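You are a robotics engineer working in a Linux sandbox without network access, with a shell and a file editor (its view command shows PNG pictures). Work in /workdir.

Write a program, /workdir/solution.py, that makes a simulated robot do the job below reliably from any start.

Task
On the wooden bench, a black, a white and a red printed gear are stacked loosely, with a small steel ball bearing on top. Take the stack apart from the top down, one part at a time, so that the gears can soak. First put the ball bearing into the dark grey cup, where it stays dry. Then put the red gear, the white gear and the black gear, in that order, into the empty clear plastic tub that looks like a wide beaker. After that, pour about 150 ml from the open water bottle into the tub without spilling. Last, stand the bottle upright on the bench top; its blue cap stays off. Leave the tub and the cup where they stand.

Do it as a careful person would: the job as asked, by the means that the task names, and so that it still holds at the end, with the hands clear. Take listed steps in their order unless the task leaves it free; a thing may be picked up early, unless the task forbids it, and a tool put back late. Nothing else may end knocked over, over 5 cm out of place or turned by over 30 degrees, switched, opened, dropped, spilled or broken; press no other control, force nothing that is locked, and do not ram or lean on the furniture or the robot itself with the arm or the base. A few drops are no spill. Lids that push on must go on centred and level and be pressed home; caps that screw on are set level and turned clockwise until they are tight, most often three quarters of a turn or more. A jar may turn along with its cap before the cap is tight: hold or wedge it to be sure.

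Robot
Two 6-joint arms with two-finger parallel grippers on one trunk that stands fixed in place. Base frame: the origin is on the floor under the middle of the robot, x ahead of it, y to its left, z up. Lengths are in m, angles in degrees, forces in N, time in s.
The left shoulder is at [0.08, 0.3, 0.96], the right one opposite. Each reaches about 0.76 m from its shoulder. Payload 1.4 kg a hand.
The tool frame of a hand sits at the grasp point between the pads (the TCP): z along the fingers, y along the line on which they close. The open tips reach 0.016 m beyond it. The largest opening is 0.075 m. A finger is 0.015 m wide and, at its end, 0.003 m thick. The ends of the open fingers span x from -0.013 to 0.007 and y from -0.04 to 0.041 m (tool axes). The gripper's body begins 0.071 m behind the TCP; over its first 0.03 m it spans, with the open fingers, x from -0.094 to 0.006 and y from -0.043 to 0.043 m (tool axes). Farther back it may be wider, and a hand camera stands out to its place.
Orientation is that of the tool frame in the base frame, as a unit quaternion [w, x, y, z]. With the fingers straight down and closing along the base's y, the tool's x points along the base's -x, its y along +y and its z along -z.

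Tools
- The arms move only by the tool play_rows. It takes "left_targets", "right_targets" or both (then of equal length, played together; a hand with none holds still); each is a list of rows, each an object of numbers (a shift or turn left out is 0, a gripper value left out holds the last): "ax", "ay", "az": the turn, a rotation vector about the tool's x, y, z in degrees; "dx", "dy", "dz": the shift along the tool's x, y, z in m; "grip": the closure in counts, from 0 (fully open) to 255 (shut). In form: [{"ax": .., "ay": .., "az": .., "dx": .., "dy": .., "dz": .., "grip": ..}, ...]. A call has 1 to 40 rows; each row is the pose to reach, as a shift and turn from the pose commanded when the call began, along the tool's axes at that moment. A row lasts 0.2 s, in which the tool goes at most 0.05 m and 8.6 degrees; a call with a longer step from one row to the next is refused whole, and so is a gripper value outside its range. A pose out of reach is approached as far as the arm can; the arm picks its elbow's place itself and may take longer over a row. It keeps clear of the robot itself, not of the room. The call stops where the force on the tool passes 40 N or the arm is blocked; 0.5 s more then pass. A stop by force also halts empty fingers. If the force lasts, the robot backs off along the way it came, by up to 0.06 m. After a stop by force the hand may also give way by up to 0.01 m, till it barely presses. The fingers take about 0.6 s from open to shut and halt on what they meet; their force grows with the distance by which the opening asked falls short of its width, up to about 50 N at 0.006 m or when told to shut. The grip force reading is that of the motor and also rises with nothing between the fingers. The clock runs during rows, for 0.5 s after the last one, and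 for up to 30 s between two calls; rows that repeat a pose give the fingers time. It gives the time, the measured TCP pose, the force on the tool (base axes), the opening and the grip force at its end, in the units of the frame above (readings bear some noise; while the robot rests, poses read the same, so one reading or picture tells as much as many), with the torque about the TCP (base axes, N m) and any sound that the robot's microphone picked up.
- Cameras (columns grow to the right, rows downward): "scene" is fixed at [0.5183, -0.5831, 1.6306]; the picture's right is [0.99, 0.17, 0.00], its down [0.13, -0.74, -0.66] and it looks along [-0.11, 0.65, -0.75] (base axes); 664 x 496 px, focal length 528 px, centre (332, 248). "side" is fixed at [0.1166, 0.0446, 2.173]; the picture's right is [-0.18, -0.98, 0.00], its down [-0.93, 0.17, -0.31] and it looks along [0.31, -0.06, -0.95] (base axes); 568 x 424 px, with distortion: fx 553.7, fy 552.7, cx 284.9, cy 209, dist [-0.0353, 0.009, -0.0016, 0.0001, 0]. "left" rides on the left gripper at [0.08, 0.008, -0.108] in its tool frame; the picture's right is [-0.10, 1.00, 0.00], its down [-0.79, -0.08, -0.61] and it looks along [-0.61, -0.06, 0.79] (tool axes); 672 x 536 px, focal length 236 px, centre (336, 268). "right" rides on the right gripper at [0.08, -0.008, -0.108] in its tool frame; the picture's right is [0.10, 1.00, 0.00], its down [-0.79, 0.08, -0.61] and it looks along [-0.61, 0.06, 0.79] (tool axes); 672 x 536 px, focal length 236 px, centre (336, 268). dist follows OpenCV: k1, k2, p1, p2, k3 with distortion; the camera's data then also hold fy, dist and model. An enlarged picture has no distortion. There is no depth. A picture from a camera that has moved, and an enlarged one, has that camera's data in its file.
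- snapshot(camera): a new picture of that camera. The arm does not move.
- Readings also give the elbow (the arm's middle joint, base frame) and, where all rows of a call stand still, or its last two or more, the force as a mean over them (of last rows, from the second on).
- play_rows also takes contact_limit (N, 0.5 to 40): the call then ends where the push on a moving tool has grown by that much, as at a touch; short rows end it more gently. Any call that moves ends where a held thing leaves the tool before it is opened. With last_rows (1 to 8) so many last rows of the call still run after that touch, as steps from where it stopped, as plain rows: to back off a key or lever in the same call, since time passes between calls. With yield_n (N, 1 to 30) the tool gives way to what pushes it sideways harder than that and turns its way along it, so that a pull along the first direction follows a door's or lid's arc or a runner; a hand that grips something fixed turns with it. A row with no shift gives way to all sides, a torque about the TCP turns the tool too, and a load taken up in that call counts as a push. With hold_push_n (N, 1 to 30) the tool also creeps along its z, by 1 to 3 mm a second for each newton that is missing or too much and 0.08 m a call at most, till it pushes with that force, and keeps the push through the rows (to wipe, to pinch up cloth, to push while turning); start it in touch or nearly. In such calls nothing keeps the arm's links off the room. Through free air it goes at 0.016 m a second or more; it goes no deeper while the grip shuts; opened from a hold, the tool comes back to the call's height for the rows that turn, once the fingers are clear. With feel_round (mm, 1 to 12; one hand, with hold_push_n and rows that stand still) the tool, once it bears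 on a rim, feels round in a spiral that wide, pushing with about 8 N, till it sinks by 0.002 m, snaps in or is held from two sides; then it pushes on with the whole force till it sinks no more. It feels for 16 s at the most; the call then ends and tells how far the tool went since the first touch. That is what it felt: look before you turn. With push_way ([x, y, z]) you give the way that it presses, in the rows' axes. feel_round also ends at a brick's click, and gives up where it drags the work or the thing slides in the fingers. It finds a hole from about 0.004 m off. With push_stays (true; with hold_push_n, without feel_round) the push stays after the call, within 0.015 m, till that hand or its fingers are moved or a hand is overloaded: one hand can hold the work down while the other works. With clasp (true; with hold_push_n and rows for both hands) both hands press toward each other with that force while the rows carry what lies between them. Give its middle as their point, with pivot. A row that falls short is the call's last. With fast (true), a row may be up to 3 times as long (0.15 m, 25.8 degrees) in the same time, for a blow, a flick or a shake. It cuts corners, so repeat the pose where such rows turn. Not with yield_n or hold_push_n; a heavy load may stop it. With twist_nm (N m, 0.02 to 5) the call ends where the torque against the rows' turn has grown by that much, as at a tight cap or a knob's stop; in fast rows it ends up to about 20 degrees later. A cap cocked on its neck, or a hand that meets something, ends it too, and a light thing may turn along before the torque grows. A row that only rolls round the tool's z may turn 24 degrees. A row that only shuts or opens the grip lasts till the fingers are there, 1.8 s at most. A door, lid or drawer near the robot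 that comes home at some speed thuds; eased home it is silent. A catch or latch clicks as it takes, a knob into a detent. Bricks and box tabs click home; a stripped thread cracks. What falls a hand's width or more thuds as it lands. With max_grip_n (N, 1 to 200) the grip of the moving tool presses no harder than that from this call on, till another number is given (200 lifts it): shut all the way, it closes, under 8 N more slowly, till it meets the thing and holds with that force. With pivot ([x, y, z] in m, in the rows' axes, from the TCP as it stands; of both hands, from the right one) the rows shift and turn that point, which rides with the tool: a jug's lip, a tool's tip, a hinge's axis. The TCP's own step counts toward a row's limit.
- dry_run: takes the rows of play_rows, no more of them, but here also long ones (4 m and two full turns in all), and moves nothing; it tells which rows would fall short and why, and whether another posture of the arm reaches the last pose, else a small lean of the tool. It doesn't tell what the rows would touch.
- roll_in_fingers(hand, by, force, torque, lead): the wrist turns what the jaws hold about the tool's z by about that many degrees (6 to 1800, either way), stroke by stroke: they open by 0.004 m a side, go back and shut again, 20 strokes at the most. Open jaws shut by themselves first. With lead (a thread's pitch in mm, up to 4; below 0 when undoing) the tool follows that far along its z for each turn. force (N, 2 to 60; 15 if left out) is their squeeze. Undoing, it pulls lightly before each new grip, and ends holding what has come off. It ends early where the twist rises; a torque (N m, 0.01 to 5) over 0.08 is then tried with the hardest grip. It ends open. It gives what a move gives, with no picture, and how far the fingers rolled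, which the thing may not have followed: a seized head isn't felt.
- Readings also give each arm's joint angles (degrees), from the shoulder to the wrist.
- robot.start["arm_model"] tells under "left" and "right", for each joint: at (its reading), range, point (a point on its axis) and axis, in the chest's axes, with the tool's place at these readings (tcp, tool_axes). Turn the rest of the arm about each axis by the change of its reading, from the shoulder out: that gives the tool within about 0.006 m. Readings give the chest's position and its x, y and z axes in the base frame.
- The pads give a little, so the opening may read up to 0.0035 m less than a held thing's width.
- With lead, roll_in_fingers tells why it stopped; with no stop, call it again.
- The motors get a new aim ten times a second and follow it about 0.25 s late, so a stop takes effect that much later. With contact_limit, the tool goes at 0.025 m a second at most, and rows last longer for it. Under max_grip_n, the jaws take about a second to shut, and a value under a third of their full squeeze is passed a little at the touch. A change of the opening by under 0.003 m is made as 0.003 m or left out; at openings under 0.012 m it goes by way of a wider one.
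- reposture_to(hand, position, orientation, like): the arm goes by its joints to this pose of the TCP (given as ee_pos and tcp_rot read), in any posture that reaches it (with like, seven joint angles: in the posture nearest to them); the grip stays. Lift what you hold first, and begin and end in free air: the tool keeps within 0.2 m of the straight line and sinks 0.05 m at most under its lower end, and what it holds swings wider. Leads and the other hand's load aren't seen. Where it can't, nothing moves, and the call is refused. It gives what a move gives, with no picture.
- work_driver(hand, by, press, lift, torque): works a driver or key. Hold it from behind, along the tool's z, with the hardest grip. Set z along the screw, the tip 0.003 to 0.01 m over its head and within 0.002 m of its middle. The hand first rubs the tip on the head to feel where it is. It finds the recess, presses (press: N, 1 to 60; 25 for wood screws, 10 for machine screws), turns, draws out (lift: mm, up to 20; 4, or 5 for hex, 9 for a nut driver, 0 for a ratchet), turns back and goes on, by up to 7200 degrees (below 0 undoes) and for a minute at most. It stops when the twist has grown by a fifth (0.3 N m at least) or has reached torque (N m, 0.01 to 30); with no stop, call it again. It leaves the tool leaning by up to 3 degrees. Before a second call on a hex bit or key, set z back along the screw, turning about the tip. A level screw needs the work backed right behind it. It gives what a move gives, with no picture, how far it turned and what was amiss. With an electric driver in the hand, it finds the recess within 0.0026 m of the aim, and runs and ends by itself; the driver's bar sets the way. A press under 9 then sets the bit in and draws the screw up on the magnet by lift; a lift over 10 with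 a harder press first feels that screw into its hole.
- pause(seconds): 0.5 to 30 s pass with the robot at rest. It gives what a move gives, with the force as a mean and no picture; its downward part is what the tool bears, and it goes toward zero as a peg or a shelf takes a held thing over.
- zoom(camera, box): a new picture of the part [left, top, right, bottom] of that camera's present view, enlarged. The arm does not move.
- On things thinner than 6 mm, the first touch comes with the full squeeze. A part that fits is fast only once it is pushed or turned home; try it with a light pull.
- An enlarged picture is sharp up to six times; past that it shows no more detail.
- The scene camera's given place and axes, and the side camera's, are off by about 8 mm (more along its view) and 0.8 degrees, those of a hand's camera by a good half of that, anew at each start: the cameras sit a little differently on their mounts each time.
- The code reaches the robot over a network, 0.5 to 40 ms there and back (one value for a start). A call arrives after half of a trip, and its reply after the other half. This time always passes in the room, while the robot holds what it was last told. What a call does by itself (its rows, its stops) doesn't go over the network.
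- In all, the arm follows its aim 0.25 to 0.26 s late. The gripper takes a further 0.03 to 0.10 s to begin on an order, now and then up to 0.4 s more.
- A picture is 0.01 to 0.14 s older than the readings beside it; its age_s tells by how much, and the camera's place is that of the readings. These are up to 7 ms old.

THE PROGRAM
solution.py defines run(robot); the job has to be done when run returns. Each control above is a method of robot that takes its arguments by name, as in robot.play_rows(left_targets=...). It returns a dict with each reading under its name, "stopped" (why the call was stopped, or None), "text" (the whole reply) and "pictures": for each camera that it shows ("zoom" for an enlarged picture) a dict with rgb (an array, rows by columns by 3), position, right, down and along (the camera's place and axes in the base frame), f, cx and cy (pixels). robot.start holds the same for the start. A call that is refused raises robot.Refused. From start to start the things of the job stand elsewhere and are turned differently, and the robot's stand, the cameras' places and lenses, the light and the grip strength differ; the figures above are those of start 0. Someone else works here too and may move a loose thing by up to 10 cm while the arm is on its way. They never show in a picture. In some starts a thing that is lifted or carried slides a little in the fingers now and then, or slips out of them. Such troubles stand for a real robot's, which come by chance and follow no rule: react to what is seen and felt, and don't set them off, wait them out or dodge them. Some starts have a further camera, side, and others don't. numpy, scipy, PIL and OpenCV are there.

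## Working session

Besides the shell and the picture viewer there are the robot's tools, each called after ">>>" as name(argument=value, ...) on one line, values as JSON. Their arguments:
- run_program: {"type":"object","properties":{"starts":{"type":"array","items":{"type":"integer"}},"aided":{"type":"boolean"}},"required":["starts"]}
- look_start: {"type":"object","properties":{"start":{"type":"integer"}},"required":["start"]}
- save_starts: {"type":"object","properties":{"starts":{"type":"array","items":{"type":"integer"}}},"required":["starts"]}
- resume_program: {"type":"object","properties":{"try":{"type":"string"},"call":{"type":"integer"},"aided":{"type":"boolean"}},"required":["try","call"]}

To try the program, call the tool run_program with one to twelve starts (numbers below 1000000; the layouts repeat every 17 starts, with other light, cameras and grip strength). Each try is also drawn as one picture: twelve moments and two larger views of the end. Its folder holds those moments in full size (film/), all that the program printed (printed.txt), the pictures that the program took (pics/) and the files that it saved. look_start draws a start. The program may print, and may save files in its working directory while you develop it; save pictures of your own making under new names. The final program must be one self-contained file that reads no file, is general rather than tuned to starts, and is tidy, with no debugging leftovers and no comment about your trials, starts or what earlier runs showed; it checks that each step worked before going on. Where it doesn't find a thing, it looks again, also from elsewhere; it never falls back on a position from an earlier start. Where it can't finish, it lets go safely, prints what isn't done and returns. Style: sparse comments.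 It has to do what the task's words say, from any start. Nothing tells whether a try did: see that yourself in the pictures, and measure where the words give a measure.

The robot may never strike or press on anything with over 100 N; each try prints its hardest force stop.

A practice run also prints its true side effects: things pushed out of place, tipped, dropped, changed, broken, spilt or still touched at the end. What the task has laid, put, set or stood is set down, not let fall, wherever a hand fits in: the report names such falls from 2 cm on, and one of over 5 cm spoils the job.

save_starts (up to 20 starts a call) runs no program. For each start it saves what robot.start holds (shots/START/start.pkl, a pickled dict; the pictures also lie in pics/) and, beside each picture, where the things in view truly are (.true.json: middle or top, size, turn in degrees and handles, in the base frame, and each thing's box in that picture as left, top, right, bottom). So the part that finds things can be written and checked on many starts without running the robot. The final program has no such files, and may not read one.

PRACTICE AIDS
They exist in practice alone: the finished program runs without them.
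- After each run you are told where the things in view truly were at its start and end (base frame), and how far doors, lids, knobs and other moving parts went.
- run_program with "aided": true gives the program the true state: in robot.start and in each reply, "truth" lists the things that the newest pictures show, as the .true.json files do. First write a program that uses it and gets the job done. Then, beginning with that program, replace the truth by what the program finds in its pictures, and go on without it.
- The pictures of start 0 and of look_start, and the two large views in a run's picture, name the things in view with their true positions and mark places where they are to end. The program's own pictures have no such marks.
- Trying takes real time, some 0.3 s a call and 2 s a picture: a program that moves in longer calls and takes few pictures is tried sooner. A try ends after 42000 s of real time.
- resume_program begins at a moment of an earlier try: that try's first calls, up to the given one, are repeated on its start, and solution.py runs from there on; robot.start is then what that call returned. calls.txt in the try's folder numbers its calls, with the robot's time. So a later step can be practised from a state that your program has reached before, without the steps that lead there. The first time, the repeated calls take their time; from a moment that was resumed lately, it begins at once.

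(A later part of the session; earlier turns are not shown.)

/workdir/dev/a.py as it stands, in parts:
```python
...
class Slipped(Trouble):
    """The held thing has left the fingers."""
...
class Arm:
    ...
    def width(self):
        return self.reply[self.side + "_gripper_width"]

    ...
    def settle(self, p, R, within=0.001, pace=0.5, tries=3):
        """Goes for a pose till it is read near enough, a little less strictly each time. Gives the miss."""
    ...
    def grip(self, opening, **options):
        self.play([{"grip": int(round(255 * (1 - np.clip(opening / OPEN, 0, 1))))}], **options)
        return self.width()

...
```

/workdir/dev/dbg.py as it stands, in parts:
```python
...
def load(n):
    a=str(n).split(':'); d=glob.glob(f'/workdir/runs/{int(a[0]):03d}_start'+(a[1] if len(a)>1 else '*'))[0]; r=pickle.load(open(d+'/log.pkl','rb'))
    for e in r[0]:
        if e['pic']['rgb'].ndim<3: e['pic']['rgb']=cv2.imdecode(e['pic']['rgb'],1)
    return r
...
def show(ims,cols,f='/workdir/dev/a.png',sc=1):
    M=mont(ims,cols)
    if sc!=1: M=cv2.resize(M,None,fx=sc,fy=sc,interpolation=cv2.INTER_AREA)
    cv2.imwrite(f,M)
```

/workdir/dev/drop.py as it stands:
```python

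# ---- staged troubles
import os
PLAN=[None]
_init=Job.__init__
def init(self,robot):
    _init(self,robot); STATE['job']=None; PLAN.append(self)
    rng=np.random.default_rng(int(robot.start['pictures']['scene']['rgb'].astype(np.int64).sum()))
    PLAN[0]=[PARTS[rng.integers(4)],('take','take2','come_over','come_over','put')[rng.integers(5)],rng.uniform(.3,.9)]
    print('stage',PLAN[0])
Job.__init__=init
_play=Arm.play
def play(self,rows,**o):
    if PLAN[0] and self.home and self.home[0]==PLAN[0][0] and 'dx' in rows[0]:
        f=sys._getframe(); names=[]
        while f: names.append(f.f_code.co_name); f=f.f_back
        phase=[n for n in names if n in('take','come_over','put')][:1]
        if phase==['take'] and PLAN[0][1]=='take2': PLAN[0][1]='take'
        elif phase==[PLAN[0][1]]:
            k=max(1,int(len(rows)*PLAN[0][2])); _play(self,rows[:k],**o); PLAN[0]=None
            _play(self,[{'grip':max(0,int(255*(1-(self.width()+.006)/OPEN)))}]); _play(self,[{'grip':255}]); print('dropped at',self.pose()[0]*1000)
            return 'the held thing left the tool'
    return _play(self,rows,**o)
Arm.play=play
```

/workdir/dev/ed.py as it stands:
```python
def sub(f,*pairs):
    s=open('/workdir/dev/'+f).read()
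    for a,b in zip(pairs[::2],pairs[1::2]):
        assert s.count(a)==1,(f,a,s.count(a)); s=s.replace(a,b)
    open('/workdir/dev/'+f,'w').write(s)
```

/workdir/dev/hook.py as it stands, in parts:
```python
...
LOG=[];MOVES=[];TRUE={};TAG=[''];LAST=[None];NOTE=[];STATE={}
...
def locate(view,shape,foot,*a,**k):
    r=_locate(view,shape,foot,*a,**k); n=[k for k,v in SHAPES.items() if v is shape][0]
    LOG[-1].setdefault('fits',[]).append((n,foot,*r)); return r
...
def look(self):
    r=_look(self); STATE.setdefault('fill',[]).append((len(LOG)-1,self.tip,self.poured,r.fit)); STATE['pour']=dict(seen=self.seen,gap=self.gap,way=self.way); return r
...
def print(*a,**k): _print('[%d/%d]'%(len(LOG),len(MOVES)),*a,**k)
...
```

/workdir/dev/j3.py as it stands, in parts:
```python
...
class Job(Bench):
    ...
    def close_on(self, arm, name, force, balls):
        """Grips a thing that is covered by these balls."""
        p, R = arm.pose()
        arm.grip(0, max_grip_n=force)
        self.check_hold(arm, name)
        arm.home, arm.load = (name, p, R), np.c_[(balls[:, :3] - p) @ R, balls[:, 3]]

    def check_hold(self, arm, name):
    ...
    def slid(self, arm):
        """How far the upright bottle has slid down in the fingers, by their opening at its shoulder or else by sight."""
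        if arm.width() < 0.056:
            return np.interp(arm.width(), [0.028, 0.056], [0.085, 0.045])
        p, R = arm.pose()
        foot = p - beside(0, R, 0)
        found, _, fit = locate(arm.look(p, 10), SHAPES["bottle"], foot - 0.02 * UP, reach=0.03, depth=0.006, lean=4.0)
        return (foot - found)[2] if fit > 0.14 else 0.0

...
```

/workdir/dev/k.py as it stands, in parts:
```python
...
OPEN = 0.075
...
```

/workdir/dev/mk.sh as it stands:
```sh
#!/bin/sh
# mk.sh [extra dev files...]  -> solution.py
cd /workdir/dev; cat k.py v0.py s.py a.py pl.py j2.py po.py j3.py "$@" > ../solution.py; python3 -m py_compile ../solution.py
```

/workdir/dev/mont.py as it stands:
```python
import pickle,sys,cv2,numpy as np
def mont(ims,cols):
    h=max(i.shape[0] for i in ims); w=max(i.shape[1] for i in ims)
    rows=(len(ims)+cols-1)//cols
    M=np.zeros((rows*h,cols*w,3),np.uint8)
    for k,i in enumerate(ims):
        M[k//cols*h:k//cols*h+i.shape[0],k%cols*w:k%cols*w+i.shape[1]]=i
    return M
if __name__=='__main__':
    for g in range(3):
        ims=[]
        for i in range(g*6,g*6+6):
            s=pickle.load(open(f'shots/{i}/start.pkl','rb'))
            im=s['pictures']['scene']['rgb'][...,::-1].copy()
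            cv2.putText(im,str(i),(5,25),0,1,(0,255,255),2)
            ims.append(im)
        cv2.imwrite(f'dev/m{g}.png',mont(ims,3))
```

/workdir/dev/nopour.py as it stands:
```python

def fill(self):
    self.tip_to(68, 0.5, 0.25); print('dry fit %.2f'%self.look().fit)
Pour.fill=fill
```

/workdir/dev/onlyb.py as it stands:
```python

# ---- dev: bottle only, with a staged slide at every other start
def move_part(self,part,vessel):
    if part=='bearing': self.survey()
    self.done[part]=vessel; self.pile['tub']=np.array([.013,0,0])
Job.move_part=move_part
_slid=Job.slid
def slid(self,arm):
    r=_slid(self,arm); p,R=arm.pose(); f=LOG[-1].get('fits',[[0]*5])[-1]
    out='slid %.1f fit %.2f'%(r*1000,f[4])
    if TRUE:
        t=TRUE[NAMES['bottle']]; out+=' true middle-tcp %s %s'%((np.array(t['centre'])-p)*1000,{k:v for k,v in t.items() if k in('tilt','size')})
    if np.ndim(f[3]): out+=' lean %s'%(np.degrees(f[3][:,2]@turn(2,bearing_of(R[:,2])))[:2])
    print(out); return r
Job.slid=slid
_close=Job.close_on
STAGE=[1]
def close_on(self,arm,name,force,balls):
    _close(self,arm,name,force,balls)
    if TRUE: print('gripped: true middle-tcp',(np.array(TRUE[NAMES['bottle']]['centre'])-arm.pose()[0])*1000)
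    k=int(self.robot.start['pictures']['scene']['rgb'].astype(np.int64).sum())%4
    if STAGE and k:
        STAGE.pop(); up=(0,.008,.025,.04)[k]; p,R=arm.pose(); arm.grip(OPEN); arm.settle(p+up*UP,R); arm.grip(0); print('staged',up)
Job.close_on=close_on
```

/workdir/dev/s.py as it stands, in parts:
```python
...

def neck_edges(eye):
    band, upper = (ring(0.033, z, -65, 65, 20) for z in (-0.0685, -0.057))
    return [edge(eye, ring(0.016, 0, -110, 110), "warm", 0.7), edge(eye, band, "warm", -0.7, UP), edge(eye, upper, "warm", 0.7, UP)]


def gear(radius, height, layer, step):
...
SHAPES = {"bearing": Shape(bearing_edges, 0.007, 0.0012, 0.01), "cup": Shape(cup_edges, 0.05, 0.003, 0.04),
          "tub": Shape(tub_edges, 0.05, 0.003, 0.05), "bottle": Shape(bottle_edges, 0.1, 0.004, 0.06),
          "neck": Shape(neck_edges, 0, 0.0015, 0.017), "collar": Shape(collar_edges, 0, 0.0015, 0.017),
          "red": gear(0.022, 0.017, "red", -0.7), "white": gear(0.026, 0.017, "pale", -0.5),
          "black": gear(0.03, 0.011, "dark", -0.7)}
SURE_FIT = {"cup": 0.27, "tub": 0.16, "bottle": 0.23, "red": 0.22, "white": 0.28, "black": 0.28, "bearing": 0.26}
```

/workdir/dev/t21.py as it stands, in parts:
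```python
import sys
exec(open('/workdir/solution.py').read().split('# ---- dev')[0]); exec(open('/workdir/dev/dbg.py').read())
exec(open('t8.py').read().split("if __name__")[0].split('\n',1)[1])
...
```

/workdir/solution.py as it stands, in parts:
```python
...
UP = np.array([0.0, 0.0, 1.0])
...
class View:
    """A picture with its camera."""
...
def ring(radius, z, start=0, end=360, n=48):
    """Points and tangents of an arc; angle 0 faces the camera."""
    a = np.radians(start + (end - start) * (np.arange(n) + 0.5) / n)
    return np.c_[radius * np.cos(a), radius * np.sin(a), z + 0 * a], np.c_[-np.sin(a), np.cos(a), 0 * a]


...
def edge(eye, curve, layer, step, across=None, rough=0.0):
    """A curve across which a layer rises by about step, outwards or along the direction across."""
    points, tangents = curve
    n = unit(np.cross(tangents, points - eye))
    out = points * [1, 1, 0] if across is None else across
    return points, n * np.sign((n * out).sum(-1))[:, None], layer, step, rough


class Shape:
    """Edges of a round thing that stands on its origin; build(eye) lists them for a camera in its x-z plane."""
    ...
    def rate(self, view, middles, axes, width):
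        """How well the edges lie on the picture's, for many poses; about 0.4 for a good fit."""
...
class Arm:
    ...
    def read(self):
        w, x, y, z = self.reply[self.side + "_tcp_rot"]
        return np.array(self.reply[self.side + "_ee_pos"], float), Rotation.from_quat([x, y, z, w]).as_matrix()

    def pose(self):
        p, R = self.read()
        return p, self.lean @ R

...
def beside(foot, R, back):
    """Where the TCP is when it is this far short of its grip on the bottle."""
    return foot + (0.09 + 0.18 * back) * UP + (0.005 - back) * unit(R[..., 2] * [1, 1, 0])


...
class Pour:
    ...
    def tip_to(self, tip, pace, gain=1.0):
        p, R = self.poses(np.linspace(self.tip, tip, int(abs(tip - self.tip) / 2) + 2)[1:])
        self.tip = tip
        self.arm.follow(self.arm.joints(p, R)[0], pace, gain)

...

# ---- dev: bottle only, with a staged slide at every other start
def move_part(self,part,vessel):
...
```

>>> run_program(starts=[241,236,233,235,234], aided=true)

```text
start 241: the program ran to its end; ended at 103 s after 65 calls; force stops 0; side effects: none; picture: runs/033_start241/film.png
truly, at the start (base frame, m): ball bearing middle [0.54, 0.07, 0.907], turned -90.0 degrees; grey bead cup middle [0.58, 0.168, 0.888], turned 17.0 degrees; red printed gear middle [0.54, 0.07, 0.894], turned -90.0 degrees; clear soak tub middle [0.472, -0.036, 0.888], turned 179.0 degrees; white printed gear middle [0.54, 0.07, 0.874], turned -90.0 degrees; black printed gear middle [0.54, 0.07, 0.857], turned -90.0 degrees; distilled water bottle middle [0.534, -0.18, 0.944], turned -135.0 degrees; finishing bench top top [0.68, 0.21, 0.85], turned -90.0 degrees; lid middle [0.6, -0.28, 0.858], turned -90.0 degrees; support scrap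 middle [0.695, 0.223, 0.86], turned -97.0 degrees; grey printed cover plate middle [0.73, -0.295, 0.86], turned 0.0 degrees; sponge middle [0.73, 0.34, 0.866]; yellow scrap tray middle [0.725, 0.215, 0.87], turned 0.0 degrees; support scrap middle [0.725, 0.215, 0.86], turned -88.0 degrees; pliers middle [0.718, -0.452, 0.858], turned -82.0 degrees; sanding block middle [0.74, -0.19, 0.865], turned -5.0 degrees
truly, at the end (base frame, m): ball bearing middle [0.54, 0.07, 0.907], turned -90.0 degrees; grey bead cup middle [0.58, 0.168, 0.888], turned 17.0 degrees; red printed gear middle [0.54, 0.07, 0.894], turned -90.0 degrees; clear soak tub middle [0.472, -0.036, 0.888], turned 179.0 degrees; white printed gear middle [0.54, 0.07, 0.874], turned -90.0 degrees; black printed gear middle [0.54, 0.07, 0.857], turned -90.0 degrees; distilled water bottle middle [0.537, -0.179, 0.944], turned -138.0 degrees; finishing bench top top [0.68, 0.21, 0.85], turned -90.0 degrees; lid middle [0.6, -0.28, 0.858], turned -90.0 degrees
truly, parts that move: dryer dial turns from -35 (shut) to 35 (open) degrees: -35 at the start, -35 to -35 on the way, -35 at the end; insert press switch turns from -35 (shut) to 35 (open) degrees: -35 at the start, -35 to -35 on the way, -35 at the end; brass insert of the green block slides from 0 (shut) to 6 (open) mm: 0 at the start, 0 to 0 on the way, 0 at the end; brass insert of the white block slides from 0 (shut) to 6 (open) mm: 0 at the start, 0 to 0 on the way, 0 at the end
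[20/14] gripped: true middle-tcp [-8.9 -4.1  1.5]
[21/17] slid 1.8 fit 0.21 true middle-tcp [-7.9 -3.9 -1.1] {'size': [0.066, 0.066, 0.188], 'tilt': 1} lean [ 4.1 -0.7]
[27/24] dry fit 0.45
[28/27] slid 1.4 fit 0.18 true middle-tcp [ -5.1 -11.1   4.7] {'size': [0.066, 0.066, 0.188], 'tilt': 2} lean [2.1 0.2]
[29/36] Done, with about 0 ml poured.
[29/36] cpu 7 clock 103

start 236: the program ran to its end; ended at 144 s after 92 calls; force stops 0; side effects: none; picture: runs/033_start236/film.png
truly, at the start (base frame, m): ball bearing middle [0.54, 0.02, 0.907], turned -90.0 degrees; grey bead cup middle [0.582, 0.138, 0.888], turned 76.0 degrees; red printed gear middle [0.54, 0.02, 0.894], turned -90.0 degrees; clear soak tub middle [0.575, -0.181, 0.888], turned 169.0 degrees; white printed gear middle [0.54, 0.02, 0.874], turned -90.0 degrees; black printed gear middle [0.54, 0.02, 0.857], turned -90.0 degrees; distilled water bottle middle [0.508, -0.308, 0.944], turned 20.0 degrees; finishing bench top top [0.68, 0.16, 0.85], turned -90.0 degrees; lid middle [0.6, -0.33, 0.858], turned -90.0 degrees; support scrap middle [0.695, 0.173, 0.86], turned -97.0 degrees; sponge middle [0.73, 0.29, 0.866]; tools drawer middle [0.623, 0.41, 0.652], slid to 0.0 (shut 0.0, open 0.38); yellow scrap tray middle [0.725, 0.165, 0.87], turned 0.0 degrees; support scrap middle [0.725, 0.165, 0.86], turned -88.0 degrees; support scrap middle [0.755, 0.157, 0.86], turned -79.0 degrees; kitchen scale tare button middle [0.714, 0.525, 0.869], slid to -0.0 (shut 0.0, open 0.002)
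truly, at the end (base frame, m): ball bearing middle [0.54, 0.02, 0.907], turned -90.0 degrees; grey bead cup middle [0.582, 0.138, 0.888], turned 76.0 degrees; red printed gear middle [0.54, 0.02, 0.894], turned -90.0 degrees; clear soak tub middle [0.575, -0.181, 0.888], turned 169.0 degrees; white printed gear middle [0.54, 0.02, 0.874], turned -90.0 degrees; black printed gear middle [0.54, 0.02, 0.857], turned -90.0 degrees; distilled water bottle middle [0.516, -0.31, 0.944], turned 21.0 degrees; finishing bench top top [0.68, 0.16, 0.85], turned -90.0 degrees; lid middle [0.6, -0.33, 0.858], turned -90.0 degrees
truly, parts that move: tools drawer slides from 0 (shut) to 380 (open) mm: 0 at the start, 0 to 0 on the way, 0 at the end; kitchen scale tare button slides from 0 (shut) to 2 (open) mm: -0 at the start, -0 to -0 on the way, -0 at the end; brass insert of the grey block slides from 0 (shut) to 6 (open) mm: 0 at the start, 0 to 0 on the way, 0 at the end; brass insert of the green block slides from 0 (shut) to 6 (open) mm: 0 at the start, 0 to 0 on the way, 0 at the end
[18/14] gripped: true middle-tcp [ -0.2  -2.  -12.2]
[18/17] staged 0.025
[19/20] slid 25.7 fit 0.27 true middle-tcp [ -0.9  -1.5 -38.7] {'size': [0.066, 0.066, 0.188], 'tilt': 0} lean [-0.2  0.1]
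[19/20] the bottle has slid down in the fingers
[20/21] slid 25.7 fit 0.27 true middle-tcp [ -1.   -1.5 -38.8] {'size': [0.066, 0.066, 0.188], 'tilt': 0} lean [-0.1  0.1]
[27/35] gripped: true middle-tcp [ 0.5 -1.6 -8.5]
[28/38] slid -0.7 fit 0.21 true middle-tcp [ -0.4  -0.4 -10.5] {'size': [0.066, 0.066, 0.188], 'tilt': 1} lean [ 5.3 -1.8]
[34/45] dry fit 0.27
[35/48] slid -2.5 fit 0.23 true middle-tcp [ 0.9 -3.7  4.2] {'size': [0.066, 0.066, 0.188], 'tilt': 2} lean [5.1 0.9]
[36/56] Done, with about 0 ml poured.
[36/56] cpu 9 clock 144

start 233: the program ran to its end; ended at 132 s after 87 calls; force stops 0; side effects: none; picture: runs/033_start233/film.png
truly, at the start (base frame, m): ball bearing middle [0.59, 0.07, 0.907], turned -90.0 degrees; grey bead cup middle [0.507, 0.167, 0.888], turned 96.0 degrees; red printed gear middle [0.59, 0.07, 0.894], turned -90.0 degrees; clear soak tub middle [0.499, -0.088, 0.888], turned 96.0 degrees; white printed gear middle [0.59, 0.07, 0.874], turned -90.0 degrees; black printed gear middle [0.59, 0.07, 0.857], turned -90.0 degrees; distilled water bottle middle [0.553, -0.288, 0.944], turned 23.0 degrees; finishing bench top top [0.73, 0.21, 0.85], turned -90.0 degrees; lid middle [0.65, -0.28, 0.858], turned -90.0 degrees; support scrap middle [0.745, 0.223, 0.86], turned -97.0 degrees; sponge middle [0.78, 0.34, 0.866]; yellow scrap tray middle [0.775, 0.215, 0.87], turned 0.0 degrees; support scrap middle [0.775, 0.215, 0.86], turned -88.0 degrees; tools drawer middle [0.673, 0.46, 0.652], slid to 0.0 (shut 0.0, open 0.38); support scrap middle [0.805, 0.207, 0.86], turned -79.0 degrees; white printed block middle [0.77, 0.08, 0.857], turned -90.0 degrees
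truly, at the end (base frame, m): ball bearing middle [0.59, 0.07, 0.907], turned -90.0 degrees; grey bead cup middle [0.507, 0.167, 0.888], turned 96.0 degrees; red printed gear middle [0.59, 0.07, 0.894], turned -90.0 degrees; clear soak tub middle [0.499, -0.088, 0.888], turned 96.0 degrees; white printed gear middle [0.59, 0.07, 0.874], turned -90.0 degrees; black printed gear middle [0.59, 0.07, 0.857], turned -90.0 degrees; distilled water bottle middle [0.523, -0.285, 0.944], turned 23.0 degrees; finishing bench top top [0.73, 0.21, 0.85], turned -90.0 degrees; lid middle [0.65, -0.28, 0.858], turned -90.0 degrees
truly, parts that move: tools drawer slides from 0 (shut) to 380 (open) mm: 0 at the start, 0 to 0 on the way, 0 at the end; brass insert of the grey block slides from 0 (shut) to 6 (open) mm: 0 at the start, 0 to 0 on the way, 0 at the end; dryer dial turns from -35 (shut) to 35 (open) degrees: -35 at the start, -35 to -35 on the way, -35 at the end
[18/13] gripped: true middle-tcp [-8.  -2.5  5.1]
[19/16] slid 39.7 fit 0.21 true middle-tcp [-8.9 -2.1  3.6] {'size': [0.066, 0.066, 0.188], 'tilt': 1} lean [0.8 0.4]
[19/16] the bottle has slid down in the fingers
[20/17] slid 39.6 fit 0.20 true middle-tcp [-8.8 -1.7  3.4] {'size': [0.066, 0.066, 0.188], 'tilt': 1} lean [ 1.  -0.8]
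[27/30] gripped: true middle-tcp [-8.8 -2.5  6.5]
[28/33] slid -1.0 fit 0.22 true middle-tcp [-8.8 -1.2  4.3] {'size': [0.066, 0.066, 0.188], 'tilt': 1} lean [ 0.1 -0.5]
[34/40] dry fit 0.47
[35/43] slid 38.7 fit 0.20 true middle-tcp [-5.7 -6.8  6.3] {'size': [0.066, 0.066, 0.188], 'tilt': 3} lean [ 1.6 -2.6]
[36/51] Done, with about 0 ml poured.
[36/51] cpu 9 clock 132

start 235: the program ran to its end; ended at 144 s after 94 calls; force stops 0; side effects: none; picture: runs/033_start235/film.png
truly, at the start (base frame, m): ball bearing middle [0.59, 0.02, 0.907], turned -90.0 degrees; grey bead cup middle [0.506, 0.149, 0.888], turned -52.0 degrees; red printed gear middle [0.59, 0.02, 0.894], turned -90.0 degrees; clear soak tub middle [0.629, -0.094, 0.888], turned -122.0 degrees; white printed gear middle [0.59, 0.02, 0.874], turned -90.0 degrees; black printed gear middle [0.59, 0.02, 0.857], turned -90.0 degrees; distilled water bottle middle [0.591, -0.259, 0.944], turned -107.0 degrees; finishing bench top top [0.73, 0.16, 0.85], turned -90.0 degrees; lid middle [0.65, -0.33, 0.858], turned -90.0 degrees; support scrap middle [0.745, 0.173, 0.86], turned -97.0 degrees; tools drawer middle [0.673, 0.41, 0.652], slid to 0.0 (shut 0.0, open 0.38); sponge middle [0.78, 0.29, 0.866]; grey printed cover plate middle [0.78, -0.345, 0.86], turned 0.0 degrees; sanding block middle [0.79, -0.24, 0.865], turned -5.0 degrees; yellow scrap tray middle [0.775, 0.165, 0.87], turned 0.0 degrees; support scrap middle [0.775, 0.165, 0.86], turned -88.0 degrees
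truly, at the end (base frame, m): ball bearing middle [0.59, 0.02, 0.907], turned -90.0 degrees; grey bead cup middle [0.506, 0.149, 0.888], turned -52.0 degrees; red printed gear middle [0.59, 0.02, 0.894], turned -90.0 degrees; clear soak tub middle [0.629, -0.094, 0.888], turned -122.0 degrees; white printed gear middle [0.59, 0.02, 0.874], turned -90.0 degrees; black printed gear middle [0.59, 0.02, 0.857], turned -90.0 degrees; distilled water bottle middle [0.592, -0.256, 0.944], turned -107.0 degrees; finishing bench top top [0.73, 0.16, 0.85], turned -90.0 degrees; lid middle [0.65, -0.33, 0.858], turned -90.0 degrees
truly, parts that move: tools drawer slides from 0 (shut) to 380 (open) mm: 0 at the start, 0 to 0 on the way, 0 at the end; brass insert of the white block slides from 0 (shut) to 6 (open) mm: 0 at the start, 0 to 0 on the way, 0 at the end; brass insert of the grey block slides from 0 (shut) to 6 (open) mm: 0 at the start, 0 to 0 on the way, 0 at the end; brass insert of the green block slides from 0 (shut) to 6 (open) mm: 0 at the start, 0 to 0 on the way, 0 at the end; insert press switch turns from -35 (shut) to 35 (open) degrees: -35 at the start, -35 to -35 on the way, -35 at the end; dryer dial turns from -35 (shut) to 35 (open) degrees: -35 at the start, -35 to -35 on the way, -35 at the end
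[18/16] gripped: true middle-tcp [-0.1 -0.1 -9.7]
[18/19] staged 0.025
[19/22] slid 25.4 fit 0.28 true middle-tcp [ -0.2  -1.4 -36.8] {'size': [0.066, 0.066, 0.188], 'tilt': 1} lean [ 0.1 -0.2]
[19/22] the bottle has slid down in the fingers
[20/23] slid 25.4 fit 0.29 true middle-tcp [ -0.2  -1.4 -37. ] {'size': [0.066, 0.066, 0.188], 'tilt': 1} lean [ 0.1 -0.3]
[27/37] gripped: true middle-tcp [-0.7 -0.5 -9.1]
[28/40] slid 0.7 fit 0.24 true middle-tcp [ -0.8   0.1 -11.4] {'size': [0.066, 0.066, 0.188], 'tilt': 1} lean [ 2.5 -1.1]
[34/47] dry fit 0.42
[35/50] slid 1.1 fit 0.24 true middle-tcp [ 2.1 -0.3 -9.7] {'size': [0.066, 0.066, 0.188], 'tilt': 1} lean [ 3.4 -1. ]
[36/58] Done, with about 0 ml poured.
[36/58] cpu 9 clock 144

start 234: the program ran to its end; ended at 97 s after 62 calls; force stops 0; side effects: none; picture: runs/033_start234/film.png
truly, at the start (base frame, m): ball bearing middle [0.59, 0.02, 0.907], turned -90.0 degrees; grey bead cup middle [0.631, 0.141, 0.888], turned -103.0 degrees; red printed gear middle [0.59, 0.02, 0.894], turned -90.0 degrees; clear soak tub middle [0.499, -0.09, 0.888], turned 7.0 degrees; white printed gear middle [0.59, 0.02, 0.874], turned -90.0 degrees; black printed gear middle [0.59, 0.02, 0.857], turned -90.0 degrees; distilled water bottle middle [0.664, -0.187, 0.944], turned 133.0 degrees; finishing bench top top [0.73, 0.16, 0.85], turned -90.0 degrees; lid middle [0.65, -0.33, 0.858], turned -90.0 degrees; support scrap middle [0.745, 0.173, 0.86], turned -97.0 degrees; tools drawer middle [0.673, 0.41, 0.652], slid to 0.0 (shut 0.0, open 0.38); sponge middle [0.78, 0.29, 0.866]; grey printed cover plate middle [0.78, -0.345, 0.86], turned 0.0 degrees; sanding block middle [0.79, -0.24, 0.865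], turned -5.0 degrees; yellow scrap tray middle [0.775, 0.165, 0.87], turned 0.0 degrees; support scrap middle [0.775, 0.165, 0.86], turned -88.0 degrees
truly, at the end (base frame, m): ball bearing middle [0.59, 0.02, 0.907], turned -90.0 degrees; grey bead cup middle [0.631, 0.141, 0.888], turned -103.0 degrees; red printed gear middle [0.59, 0.02, 0.894], turned -90.0 degrees; clear soak tub middle [0.499, -0.09, 0.888], turned 7.0 degrees; white printed gear middle [0.59, 0.02, 0.874], turned -90.0 degrees; black printed gear middle [0.59, 0.02, 0.857], turned -90.0 degrees; distilled water bottle middle [0.648, -0.193, 0.944], turned 136.0 degrees; finishing bench top top [0.73, 0.16, 0.85], turned -90.0 degrees; lid middle [0.65, -0.33, 0.858], turned -90.0 degrees
truly, parts that move: tools drawer slides from 0 (shut) to 380 (open) mm: 0 at the start, 0 to 0 on the way, 0 at the end; brass insert of the grey block slides from 0 (shut) to 6 (open) mm: 0 at the start, 0 to 0 on the way, 0 at the end; brass insert of the green block slides from 0 (shut) to 6 (open) mm: 0 at the start, 0 to 0 on the way, 0 at the end; brass insert of the white block slides from 0 (shut) to 6 (open) mm: 0 at the start, 0 to 0 on the way, 0 at the end; insert press switch turns from -35 (shut) to 35 (open) degrees: -35 at the start, -35 to -35 on the way, -35 at the end
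[19/13] gripped: true middle-tcp [-10.1  -4.5   5.5]
[20/16] slid 1.3 fit 0.20 true middle-tcp [-10.   -5.3   3. ] {'size': [0.066, 0.066, 0.188], 'tilt': 0} lean [4.3 0.8]
[26/23] dry fit 0.42
[27/26] slid 40.0 fit 0.18 true middle-tcp [ -7.3 -11.1  10.2] {'size': [0.066, 0.066, 0.188], 'tilt': 2} lean [-0.2 -2. ]
[28/34] Done, with about 0 ml poured.
[28/34] cpu 7 clock 97
```

```bash
cd /workdir/dev; cat > t61.py <<'EOF'
import sys
exec(open('/workdir/solution.py').read().split('# ---- dev')[0]); exec(open('/workdir/dev/dbg.py').read())
ims=[]
for s in sys.argv[2:]:
    L=load(sys.argv[1]+':'+s)[0]
    for i,e in enumerate(L):
        if e['tag'].startswith('slid'):
            im=e['pic']['rgb'][::-1,::-1,::-1].copy(); cv2.putText(im,'%s %d'%(s,i),(3,24),0,.8,(0,255,255),2); ims.append(im)
show(ims[:12],4,sc=.62)
EOF
python3 t61.py 33 233 234 236 241 235
```

```text
(no output)
```

View /workdir/dev/a.png

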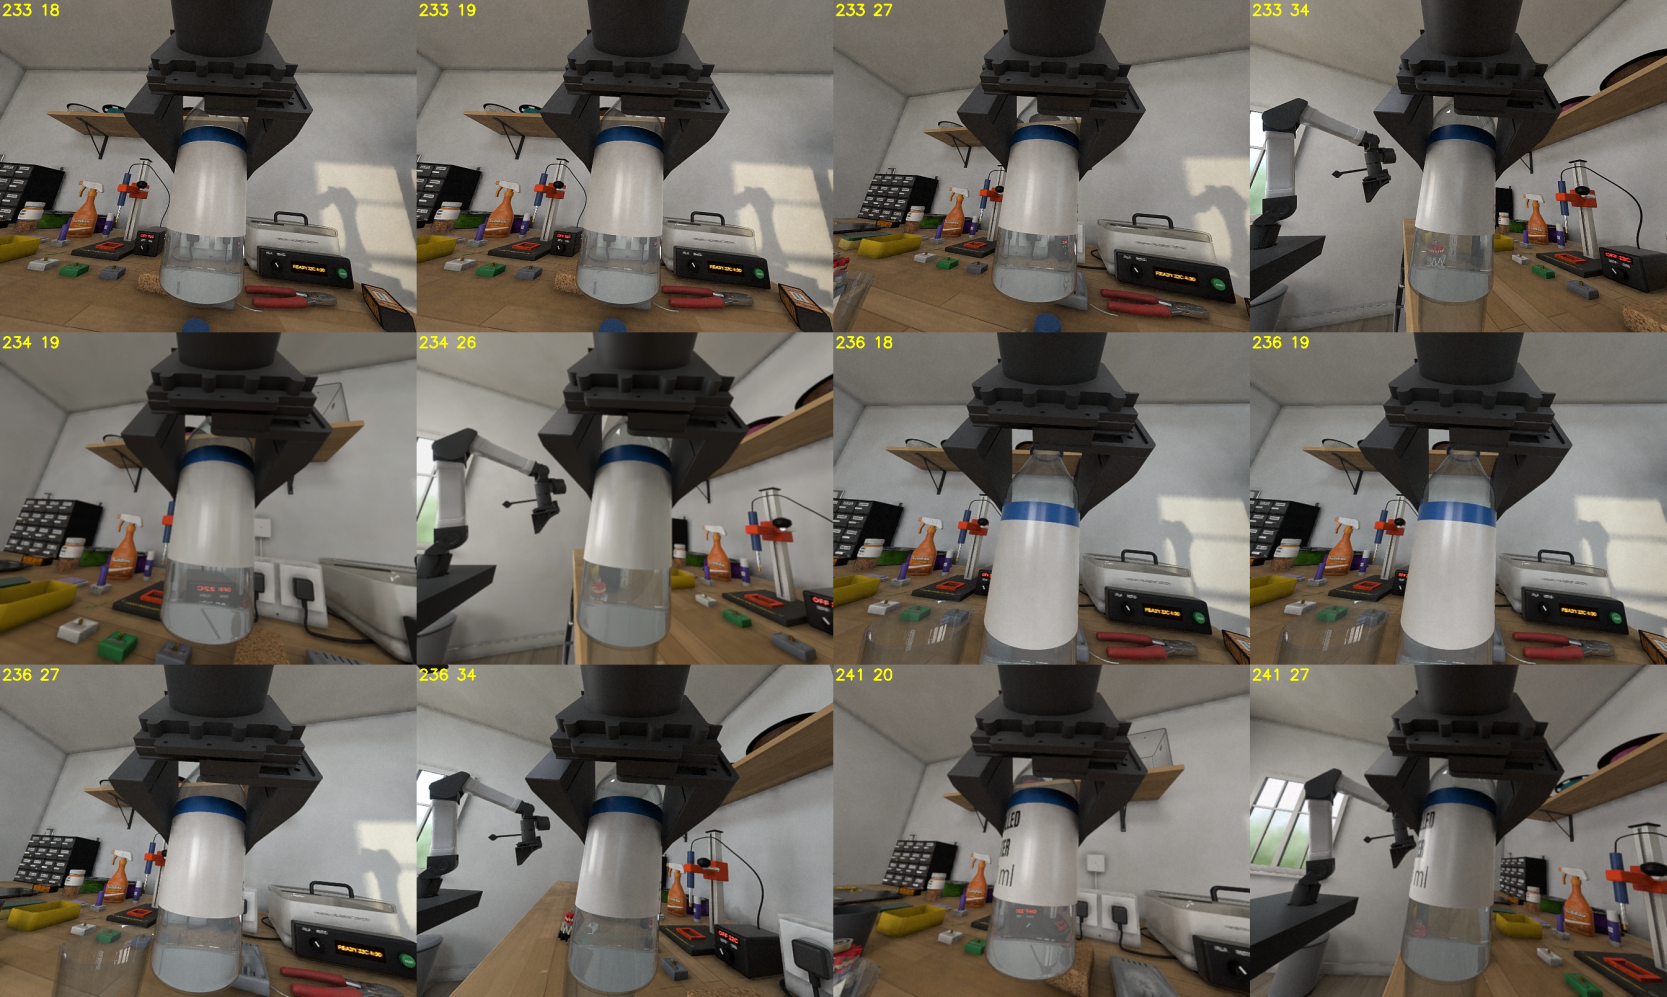

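```bash
cd /workdir/dev; cat > e.py <<'EOF'
from ed import sub
sub('s.py','''def neck_edges(eye):
    band, upper = (ring(0.033, z, -65, 65, 20) for z in (-0.0685, -0.057))
    return [edge(eye, ring(0.016, 0, -110, 110), "warm", 0.7), edge(eye, band, "warm", -0.7, UP), edge(eye, upper, "warm", 0.7, UP)]
''','''def band_edges(eye, origin=0.0):
    return [edge(eye, ring(0.033, z - origin, -65, 65, 20), "warm", step, UP) for z, step in ((0.102, -0.7), (0.1135, 0.7))]


def neck_edges(eye):
    return [edge(eye, ring(0.016, 0, -110, 110), "warm", 0.7), *band_edges(eye, 0.1705)]
''','''          "red": gear(0.022, 0.017, "red", -0.7), "white": gear(0.026, 0.017, "pale", -0.5),
          "black": gear(0.03, 0.011, "dark", -0.7)}''','''          "band": Shape(band_edges, 0.108, 0.002, 0.033), "red": gear(0.022, 0.017, "red", -0.7),
          "white": gear(0.026, 0.017, "pale", -0.5), "black": gear(0.03, 0.011, "dark", -0.7)}''')
sub('j3.py','''        p, R = arm.pose()
        foot = p - beside(0, R, 0)
        found, _, fit = locate(arm.look(p, 10), SHAPES["bottle"], foot - 0.02 * UP, reach=0.03, depth=0.006, lean=4.0)
        return (foot - found)[2] if fit > 0.14 else 0.0
''','''        (p, R), band, slides = arm.pose(), SHAPES["band"], np.arange(-0.01, 0.05, 0.001)
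        fits = band.rate(arm.look(p, 10), p - beside(0, R, 0) + (band.middle - slides[:, None]) * UP, np.eye(3)[None], 0.003)
        return slides[np.argmax(fits)] if fits.max() > 0.2 else 0.0
''')
EOF
PYTHONPATH=. python3 e.py; ./mk.sh nopour.py onlyb.py hook.py; cat > t62.py <<'EOF'
import sys
exec(open('/workdir/solution.py').read().split('# ---- dev')[0].split('def fill(self):\n    self.tip_to(68')[0]); exec(open('/workdir/dev/dbg.py').read())
for s in sys.argv[2:]:
    L=load(sys.argv[1]+':'+s)[0]
    for i,e in enumerate(L):
        if e['tag'].startswith('slid'):
            foot=e['fits'][0][1]+.02*UP; band=SHAPES['band']; slides=np.arange(-.01,.05,.001)
            f=band.rate(View(e['pic']),foot+(band.middle-slides[:,None])*UP,np.eye(3)[None],.003); k=f.argmax()
            print(s,i,'%.0f fit %.2f other %.2f'%(slides[k]*1000,f[k],f[abs(slides-slides[k])>.008].max()))
EOF
python3 t62.py 33 233 234 236 241 235
```

```text
233 18 -0 fit 0.59 other 0.02
233 19 -0 fit 0.59 other 0.02
233 27 -0 fit 0.58 other 0.01
233 34 -0 fit 0.51 other 0.02
234 19 1 fit 0.54 other 0.04
234 26 -2 fit 0.52 other 0.01
236 18 26 fit 0.47 other 0.07
236 19 26 fit 0.47 other 0.07
236 27 -1 fit 0.58 other 0.04
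236 34 -2 fit 0.51 other 0.02
241 20 1 fit 0.56 other 0.02
241 27 -1 fit 0.56 other 0.02
235 18 26 fit 0.49 other 0.03
235 19 26 fit 0.49 other 0.03
235 27 1 fit 0.60 other 0.03
235 34 1 fit 0.52 other 0.04
```

```bash
cd /workdir/dev; cat > e.py <<'EOF'
from ed import sub
sub('onlyb.py','''    k=int(self.robot.start['pictures']['scene']['rgb'].astype(np.int64).sum())%4
    if STAGE and k:
        STAGE.pop(); up=(0,.008,.025,.04)[k]; p,R=arm.pose(); arm.grip(OPEN); arm.settle(p+up*UP,R); arm.grip(0); print('staged',up)
''','''    k=int(self.robot.start['pictures']['scene']['rgb'].astype(np.int64).sum())%4
    if STAGE:
        STAGE.pop(); up=(.078,.06,.048,.04)[k]; p,R=arm.pose(); arm.grip(OPEN); arm.settle(p+up*UP,R); arm.grip(0); print('staged',up,arm.width())
        if up>.045: raise Slipped('staged')
''',"f=LOG[-1].get('fits',[[0]*5])[-1]","f=[0]*5")
EOF
PYTHONPATH=. python3 e.py; ./mk.sh nopour.py onlyb.py hook.py
```

```text
(no output)
```

>>> run_program(starts=[233,234,236,228], aided=true)

```text
start 233: the program ran to its end; ended at 142 s after 89 calls; force stops 0; side effects: none; picture: runs/034_start233/film.png
truly, at the start (base frame, m): ball bearing middle [0.59, 0.07, 0.907], turned -90.0 degrees; grey bead cup middle [0.507, 0.167, 0.888], turned 96.0 degrees; red printed gear middle [0.59, 0.07, 0.894], turned -90.0 degrees; clear soak tub middle [0.499, -0.088, 0.888], turned 96.0 degrees; white printed gear middle [0.59, 0.07, 0.874], turned -90.0 degrees; black printed gear middle [0.59, 0.07, 0.857], turned -90.0 degrees; distilled water bottle middle [0.553, -0.288, 0.944], turned 23.0 degrees; finishing bench top top [0.73, 0.21, 0.85], turned -90.0 degrees; lid middle [0.65, -0.28, 0.858], turned -90.0 degrees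; support scrap middle [0.745, 0.223, 0.86], turned -97.0 degrees; sponge middle [0.78, 0.34, 0.866]; yellow scrap tray middle [0.775, 0.215, 0.87], turned 0.0 degrees; support scrap middle [0.775, 0.215, 0.86], turned -88.0 degrees; tools drawer middle [0.673, 0.46, 0.652], slid to 0.0 (shut 0.0, open 0.38); support scrap middle [0.805, 0.207, 0.86], turned -79.0 degrees; white printed block middle [0.77, 0.08, 0.857], turned -90.0 degrees
truly, at the end (base frame, m): ball bearing middle [0.59, 0.07, 0.907], turned -90.0 degrees; grey bead cup middle [0.507, 0.167, 0.888], turned 96.0 degrees; red printed gear middle [0.59, 0.07, 0.894], turned -90.0 degrees; clear soak tub middle [0.499, -0.088, 0.888], turned 96.0 degrees; white printed gear middle [0.59, 0.07, 0.874], turned -90.0 degrees; black printed gear middle [0.59, 0.07, 0.857], turned -90.0 degrees; distilled water bottle middle [0.543, -0.286, 0.944], turned 30.0 degrees; finishing bench top top [0.73, 0.21, 0.85], turned -90.0 degrees; lid middle [0.65, -0.28, 0.858], turned -90.0 degrees
truly, parts that move: tools drawer slides from 0 (shut) to 380 (open) mm: 0 at the start, 0 to 0 on the way, 0 at the end; brass insert of the grey block slides from 0 (shut) to 6 (open) mm: 0 at the start, 0 to 0 on the way, 0 at the end; dryer dial turns from -35 (shut) to 35 (open) degrees: -35 at the start, -35 to -35 on the way, -35 at the end
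[18/15] gripped: true middle-tcp [-8.1 -1.5  5.3]
[18/19] staged 0.06 0.0283
[18/19] staged
[18/20] slid 84.6 fit 0.00 true middle-tcp [-15.6  -1.2 -71.3] {'size': [0.066, 0.066, 0.188], 'tilt': 0}
[25/34] gripped: true middle-tcp [-8.8 -2.1  4.8]
[26/37] slid 1.0 fit 0.00 true middle-tcp [-9.1 -2.4  3. ] {'size': [0.066, 0.066, 0.188], 'tilt': 1}
[32/44] dry fit 0.47
[33/47] slid 1.0 fit 0.00 true middle-tcp [-5.  -6.6  5.2] {'size': [0.066, 0.066, 0.188], 'tilt': 3}
[34/55] Done, with about 0 ml poured.
[34/55] cpu 6 clock 142

start 234: the program ran to its end; ended at 146 s after 91 calls; force stops 0; side effects: none; picture: runs/034_start234/film.png
truly, at the start (base frame, m): ball bearing middle [0.59, 0.02, 0.907], turned -90.0 degrees; grey bead cup middle [0.631, 0.141, 0.888], turned -103.0 degrees; red printed gear middle [0.59, 0.02, 0.894], turned -90.0 degrees; clear soak tub middle [0.499, -0.09, 0.888], turned 7.0 degrees; white printed gear middle [0.59, 0.02, 0.874], turned -90.0 degrees; black printed gear middle [0.59, 0.02, 0.857], turned -90.0 degrees; distilled water bottle middle [0.664, -0.187, 0.944], turned 133.0 degrees; finishing bench top top [0.73, 0.16, 0.85], turned -90.0 degrees; lid middle [0.65, -0.33, 0.858], turned -90.0 degrees; support scrap middle [0.745, 0.173, 0.86], turned -97.0 degrees; tools drawer middle [0.673, 0.41, 0.652], slid to 0.0 (shut 0.0, open 0.38); sponge middle [0.78, 0.29, 0.866]; grey printed cover plate middle [0.78, -0.345, 0.86], turned 0.0 degrees; sanding block middle [0.79, -0.24, 0.865], turned -5.0 degrees; yellow scrap tray middle [0.775, 0.165, 0.87], turned 0.0 degrees; support scrap middle [0.775, 0.165, 0.86], turned -88.0 degrees
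truly, at the end (base frame, m): ball bearing middle [0.59, 0.02, 0.907], turned -90.0 degrees; grey bead cup middle [0.631, 0.141, 0.888], turned -103.0 degrees; red printed gear middle [0.59, 0.02, 0.894], turned -90.0 degrees; clear soak tub middle [0.499, -0.09, 0.888], turned 7.0 degrees; white printed gear middle [0.59, 0.02, 0.874], turned -90.0 degrees; black printed gear middle [0.59, 0.02, 0.857], turned -90.0 degrees; distilled water bottle middle [0.659, -0.193, 0.944], turned 128.0 degrees; finishing bench top top [0.73, 0.16, 0.85], turned -90.0 degrees; lid middle [0.65, -0.33, 0.858], turned -90.0 degrees
truly, parts that move: tools drawer slides from 0 (shut) to 380 (open) mm: 0 at the start, 0 to 0 on the way, 0 at the end; brass insert of the grey block slides from 0 (shut) to 6 (open) mm: 0 at the start, 0 to 0 on the way, 0 at the end; brass insert of the green block slides from 0 (shut) to 6 (open) mm: 0 at the start, 0 to 0 on the way, 0 at the end; brass insert of the white block slides from 0 (shut) to 6 (open) mm: 0 at the start, 0 to 0 on the way, 0 at the end; insert press switch turns from -35 (shut) to 35 (open) degrees: -35 at the start, -35 to -35 on the way, -35 at the end
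[19/14] gripped: true middle-tcp [-9.8 -5.4  6. ]
[19/18] staged 0.048 0.027
[19/18] staged
[19/19] slid 85.0 fit 0.00 true middle-tcp [-22.7  -7.3 -71.4] {'size': [0.066, 0.066, 0.188], 'tilt': 1}
[26/35] gripped: true middle-tcp [-7.6 -6.2  6.6]
[27/38] slid 1.0 fit 0.00 true middle-tcp [-8.1 -6.3  4.3] {'size': [0.066, 0.066, 0.188], 'tilt': 1}
[33/45] dry fit 0.39
[34/48] slid -1.0 fit 0.00 true middle-tcp [-5.1 -7.7 10.4] {'size': [0.066, 0.066, 0.188], 'tilt': 3}
[35/56] Done, with about 0 ml poured.
[35/56] cpu 7 clock 146

start 236: the program ran to its end; ended at 140 s after 88 calls; force stops 0; side effects: none; picture: runs/034_start236/film.png
truly, at the start (base frame, m): ball bearing middle [0.54, 0.02, 0.907], turned -90.0 degrees; grey bead cup middle [0.582, 0.138, 0.888], turned 76.0 degrees; red printed gear middle [0.54, 0.02, 0.894], turned -90.0 degrees; clear soak tub middle [0.575, -0.181, 0.888], turned 169.0 degrees; white printed gear middle [0.54, 0.02, 0.874], turned -90.0 degrees; black printed gear middle [0.54, 0.02, 0.857], turned -90.0 degrees; distilled water bottle middle [0.508, -0.308, 0.944], turned 20.0 degrees; finishing bench top top [0.68, 0.16, 0.85], turned -90.0 degrees; lid middle [0.6, -0.33, 0.858], turned -90.0 degrees; support scrap middle [0.695, 0.173, 0.86], turned -97.0 degrees; sponge middle [0.73, 0.29, 0.866]; tools drawer middle [0.623, 0.41, 0.652], slid to 0.0 (shut 0.0, open 0.38); yellow scrap tray middle [0.725, 0.165, 0.87], turned 0.0 degrees; support scrap middle [0.725, 0.165, 0.86], turned -88.0 degrees; support scrap middle [0.755, 0.157, 0.86], turned -79.0 degrees; kitchen scale tare button middle [0.714, 0.525, 0.869], slid to -0.0 (shut 0.0, open 0.002)
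truly, at the end (base frame, m): ball bearing middle [0.54, 0.02, 0.907], turned -90.0 degrees; grey bead cup middle [0.582, 0.138, 0.888], turned 76.0 degrees; red printed gear middle [0.54, 0.02, 0.894], turned -90.0 degrees; clear soak tub middle [0.575, -0.181, 0.888], turned 169.0 degrees; white printed gear middle [0.54, 0.02, 0.874], turned -90.0 degrees; black printed gear middle [0.54, 0.02, 0.857], turned -90.0 degrees; distilled water bottle middle [0.502, -0.308, 0.944], turned 28.0 degrees; finishing bench top top [0.68, 0.16, 0.85], turned -90.0 degrees; lid middle [0.6, -0.33, 0.858], turned -90.0 degrees
truly, parts that move: tools drawer slides from 0 (shut) to 380 (open) mm: 0 at the start, 0 to 0 on the way, 0 at the end; kitchen scale tare button slides from 0 (shut) to 2 (open) mm: -0 at the start, -0 to -0 on the way, -0 at the end; brass insert of the grey block slides from 0 (shut) to 6 (open) mm: 0 at the start, 0 to 0 on the way, 0 at the end; brass insert of the green block slides from 0 (shut) to 6 (open) mm: 0 at the start, 0 to 0 on the way, 0 at the end
[18/13] gripped: true middle-tcp [  0.3  -2.9 -11.7]
[18/16] staged 0.048 0.0373
[18/16] staged
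[18/17] slid 85.0 fit 0.00 true middle-tcp [ -9.6  -3.3 -86.1] {'size': [0.066, 0.066, 0.188], 'tilt': 0}
[25/33] gripped: true middle-tcp [-1.6 -2.  -9.2]
[26/36] slid -0.0 fit 0.00 true middle-tcp [ -3.4  -3.5 -12.1] {'size': [0.066, 0.066, 0.188], 'tilt': 1}
[32/43] dry fit 0.26
[33/46] slid -2.0 fit 0.00 true middle-tcp [ 0.1 -6.7  1.1] {'size': [0.066, 0.066, 0.188], 'tilt': 2}
[34/54] Done, with about 0 ml poured.
[34/54] cpu 6 clock 140

start 228: the program ran to its end; ended at 149 s after 89 calls; force stops 0; side effects: none; picture: runs/034_start228/film.png
truly, at the start (base frame, m): ball bearing middle [0.54, 0.07, 0.907], turned -90.0 degrees; grey bead cup middle [0.531, 0.166, 0.888], turned 168.0 degrees; red printed gear middle [0.54, 0.07, 0.894], turned -90.0 degrees; clear soak tub middle [0.484, -0.174, 0.888], turned 68.0 degrees; white printed gear middle [0.54, 0.07, 0.874], turned -90.0 degrees; black printed gear middle [0.54, 0.07, 0.857], turned -90.0 degrees; distilled water bottle middle [0.634, -0.096, 0.944], turned 115.0 degrees; finishing bench top top [0.68, 0.21, 0.85], turned -90.0 degrees; lid middle [0.6, -0.28, 0.858], turned -90.0 degrees; white filament offcut middle [0.685, -0.36, 0.851], turned -110.0 degrees; support scrap middle [0.695, 0.223, 0.86], turned -97.0 degrees; grey printed cover plate middle [0.73, -0.295, 0.86], turned 0.0 degrees; sponge middle [0.73, 0.34, 0.866]; yellow scrap tray middle [0.725, 0.215, 0.87], turned 0.0 degrees; support scrap middle [0.725, 0.215, 0.86], turned -88.0 degrees; pliers middle [0.718, -0.452, 0.858], turned -82.0 degrees
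truly, at the end (base frame, m): ball bearing middle [0.54, 0.07, 0.907], turned -90.0 degrees; grey bead cup middle [0.531, 0.166, 0.888], turned 168.0 degrees; red printed gear middle [0.54, 0.07, 0.894], turned -90.0 degrees; clear soak tub middle [0.484, -0.174, 0.888], turned 68.0 degrees; white printed gear middle [0.54, 0.07, 0.874], turned -90.0 degrees; black printed gear middle [0.54, 0.07, 0.857], turned -90.0 degrees; distilled water bottle middle [0.637, -0.096, 0.944], turned 117.0 degrees; finishing bench top top [0.68, 0.21, 0.85], turned -90.0 degrees; lid middle [0.6, -0.28, 0.858], turned -90.0 degrees; white filament offcut middle [0.685, -0.36, 0.851], turned -110.0 degrees
truly, parts that move: dryer dial turns from -35 (shut) to 35 (open) degrees: -35 at the start, -35 to -35 on the way, -35 at the end; insert press switch turns from -35 (shut) to 35 (open) degrees: -35 at the start, -35 to -35 on the way, -35 at the end; brass insert of the green block slides from 0 (shut) to 6 (open) mm: 0 at the start, 0 to 0 on the way, 0 at the end; brass insert of the grey block slides from 0 (shut) to 6 (open) mm: 0 at the start, 0 to 0 on the way, 0 at the end
[20/13] gripped: true middle-tcp [  4.2  -4.8 -14.1]
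[20/17] staged 0.078 0.0291
[20/17] staged
[20/18] slid 83.4 fit 0.00 true middle-tcp [  4.3  -4.2 -92.6] {'size': [0.066, 0.066, 0.188], 'tilt': 0}
[27/32] gripped: true middle-tcp [  4.3  -4.2 -12.9]
[28/35] slid 1.0 fit 0.00 true middle-tcp [  4.2  -2.1 -16.1] {'size': [0.066, 0.066, 0.188], 'tilt': 1}
[34/42] dry fit 0.39
[35/45] slid -3.0 fit 0.00 true middle-tcp [-0.6 -2.6 -0.8] {'size': [0.066, 0.066, 0.188], 'tilt': 8}
[36/53] Done, with about 0 ml poured.
[36/53] cpu 7 clock 150
```

```bash
cd /workdir/dev; sed -i 's/\[0.028, 0.056\], \[0.085, 0.045\]/[0.028, 0.056], [0.078, 0.045]/' j3.py; ./mk.sh nopour.py drop.py hook.py
```

```text
(no output)
```

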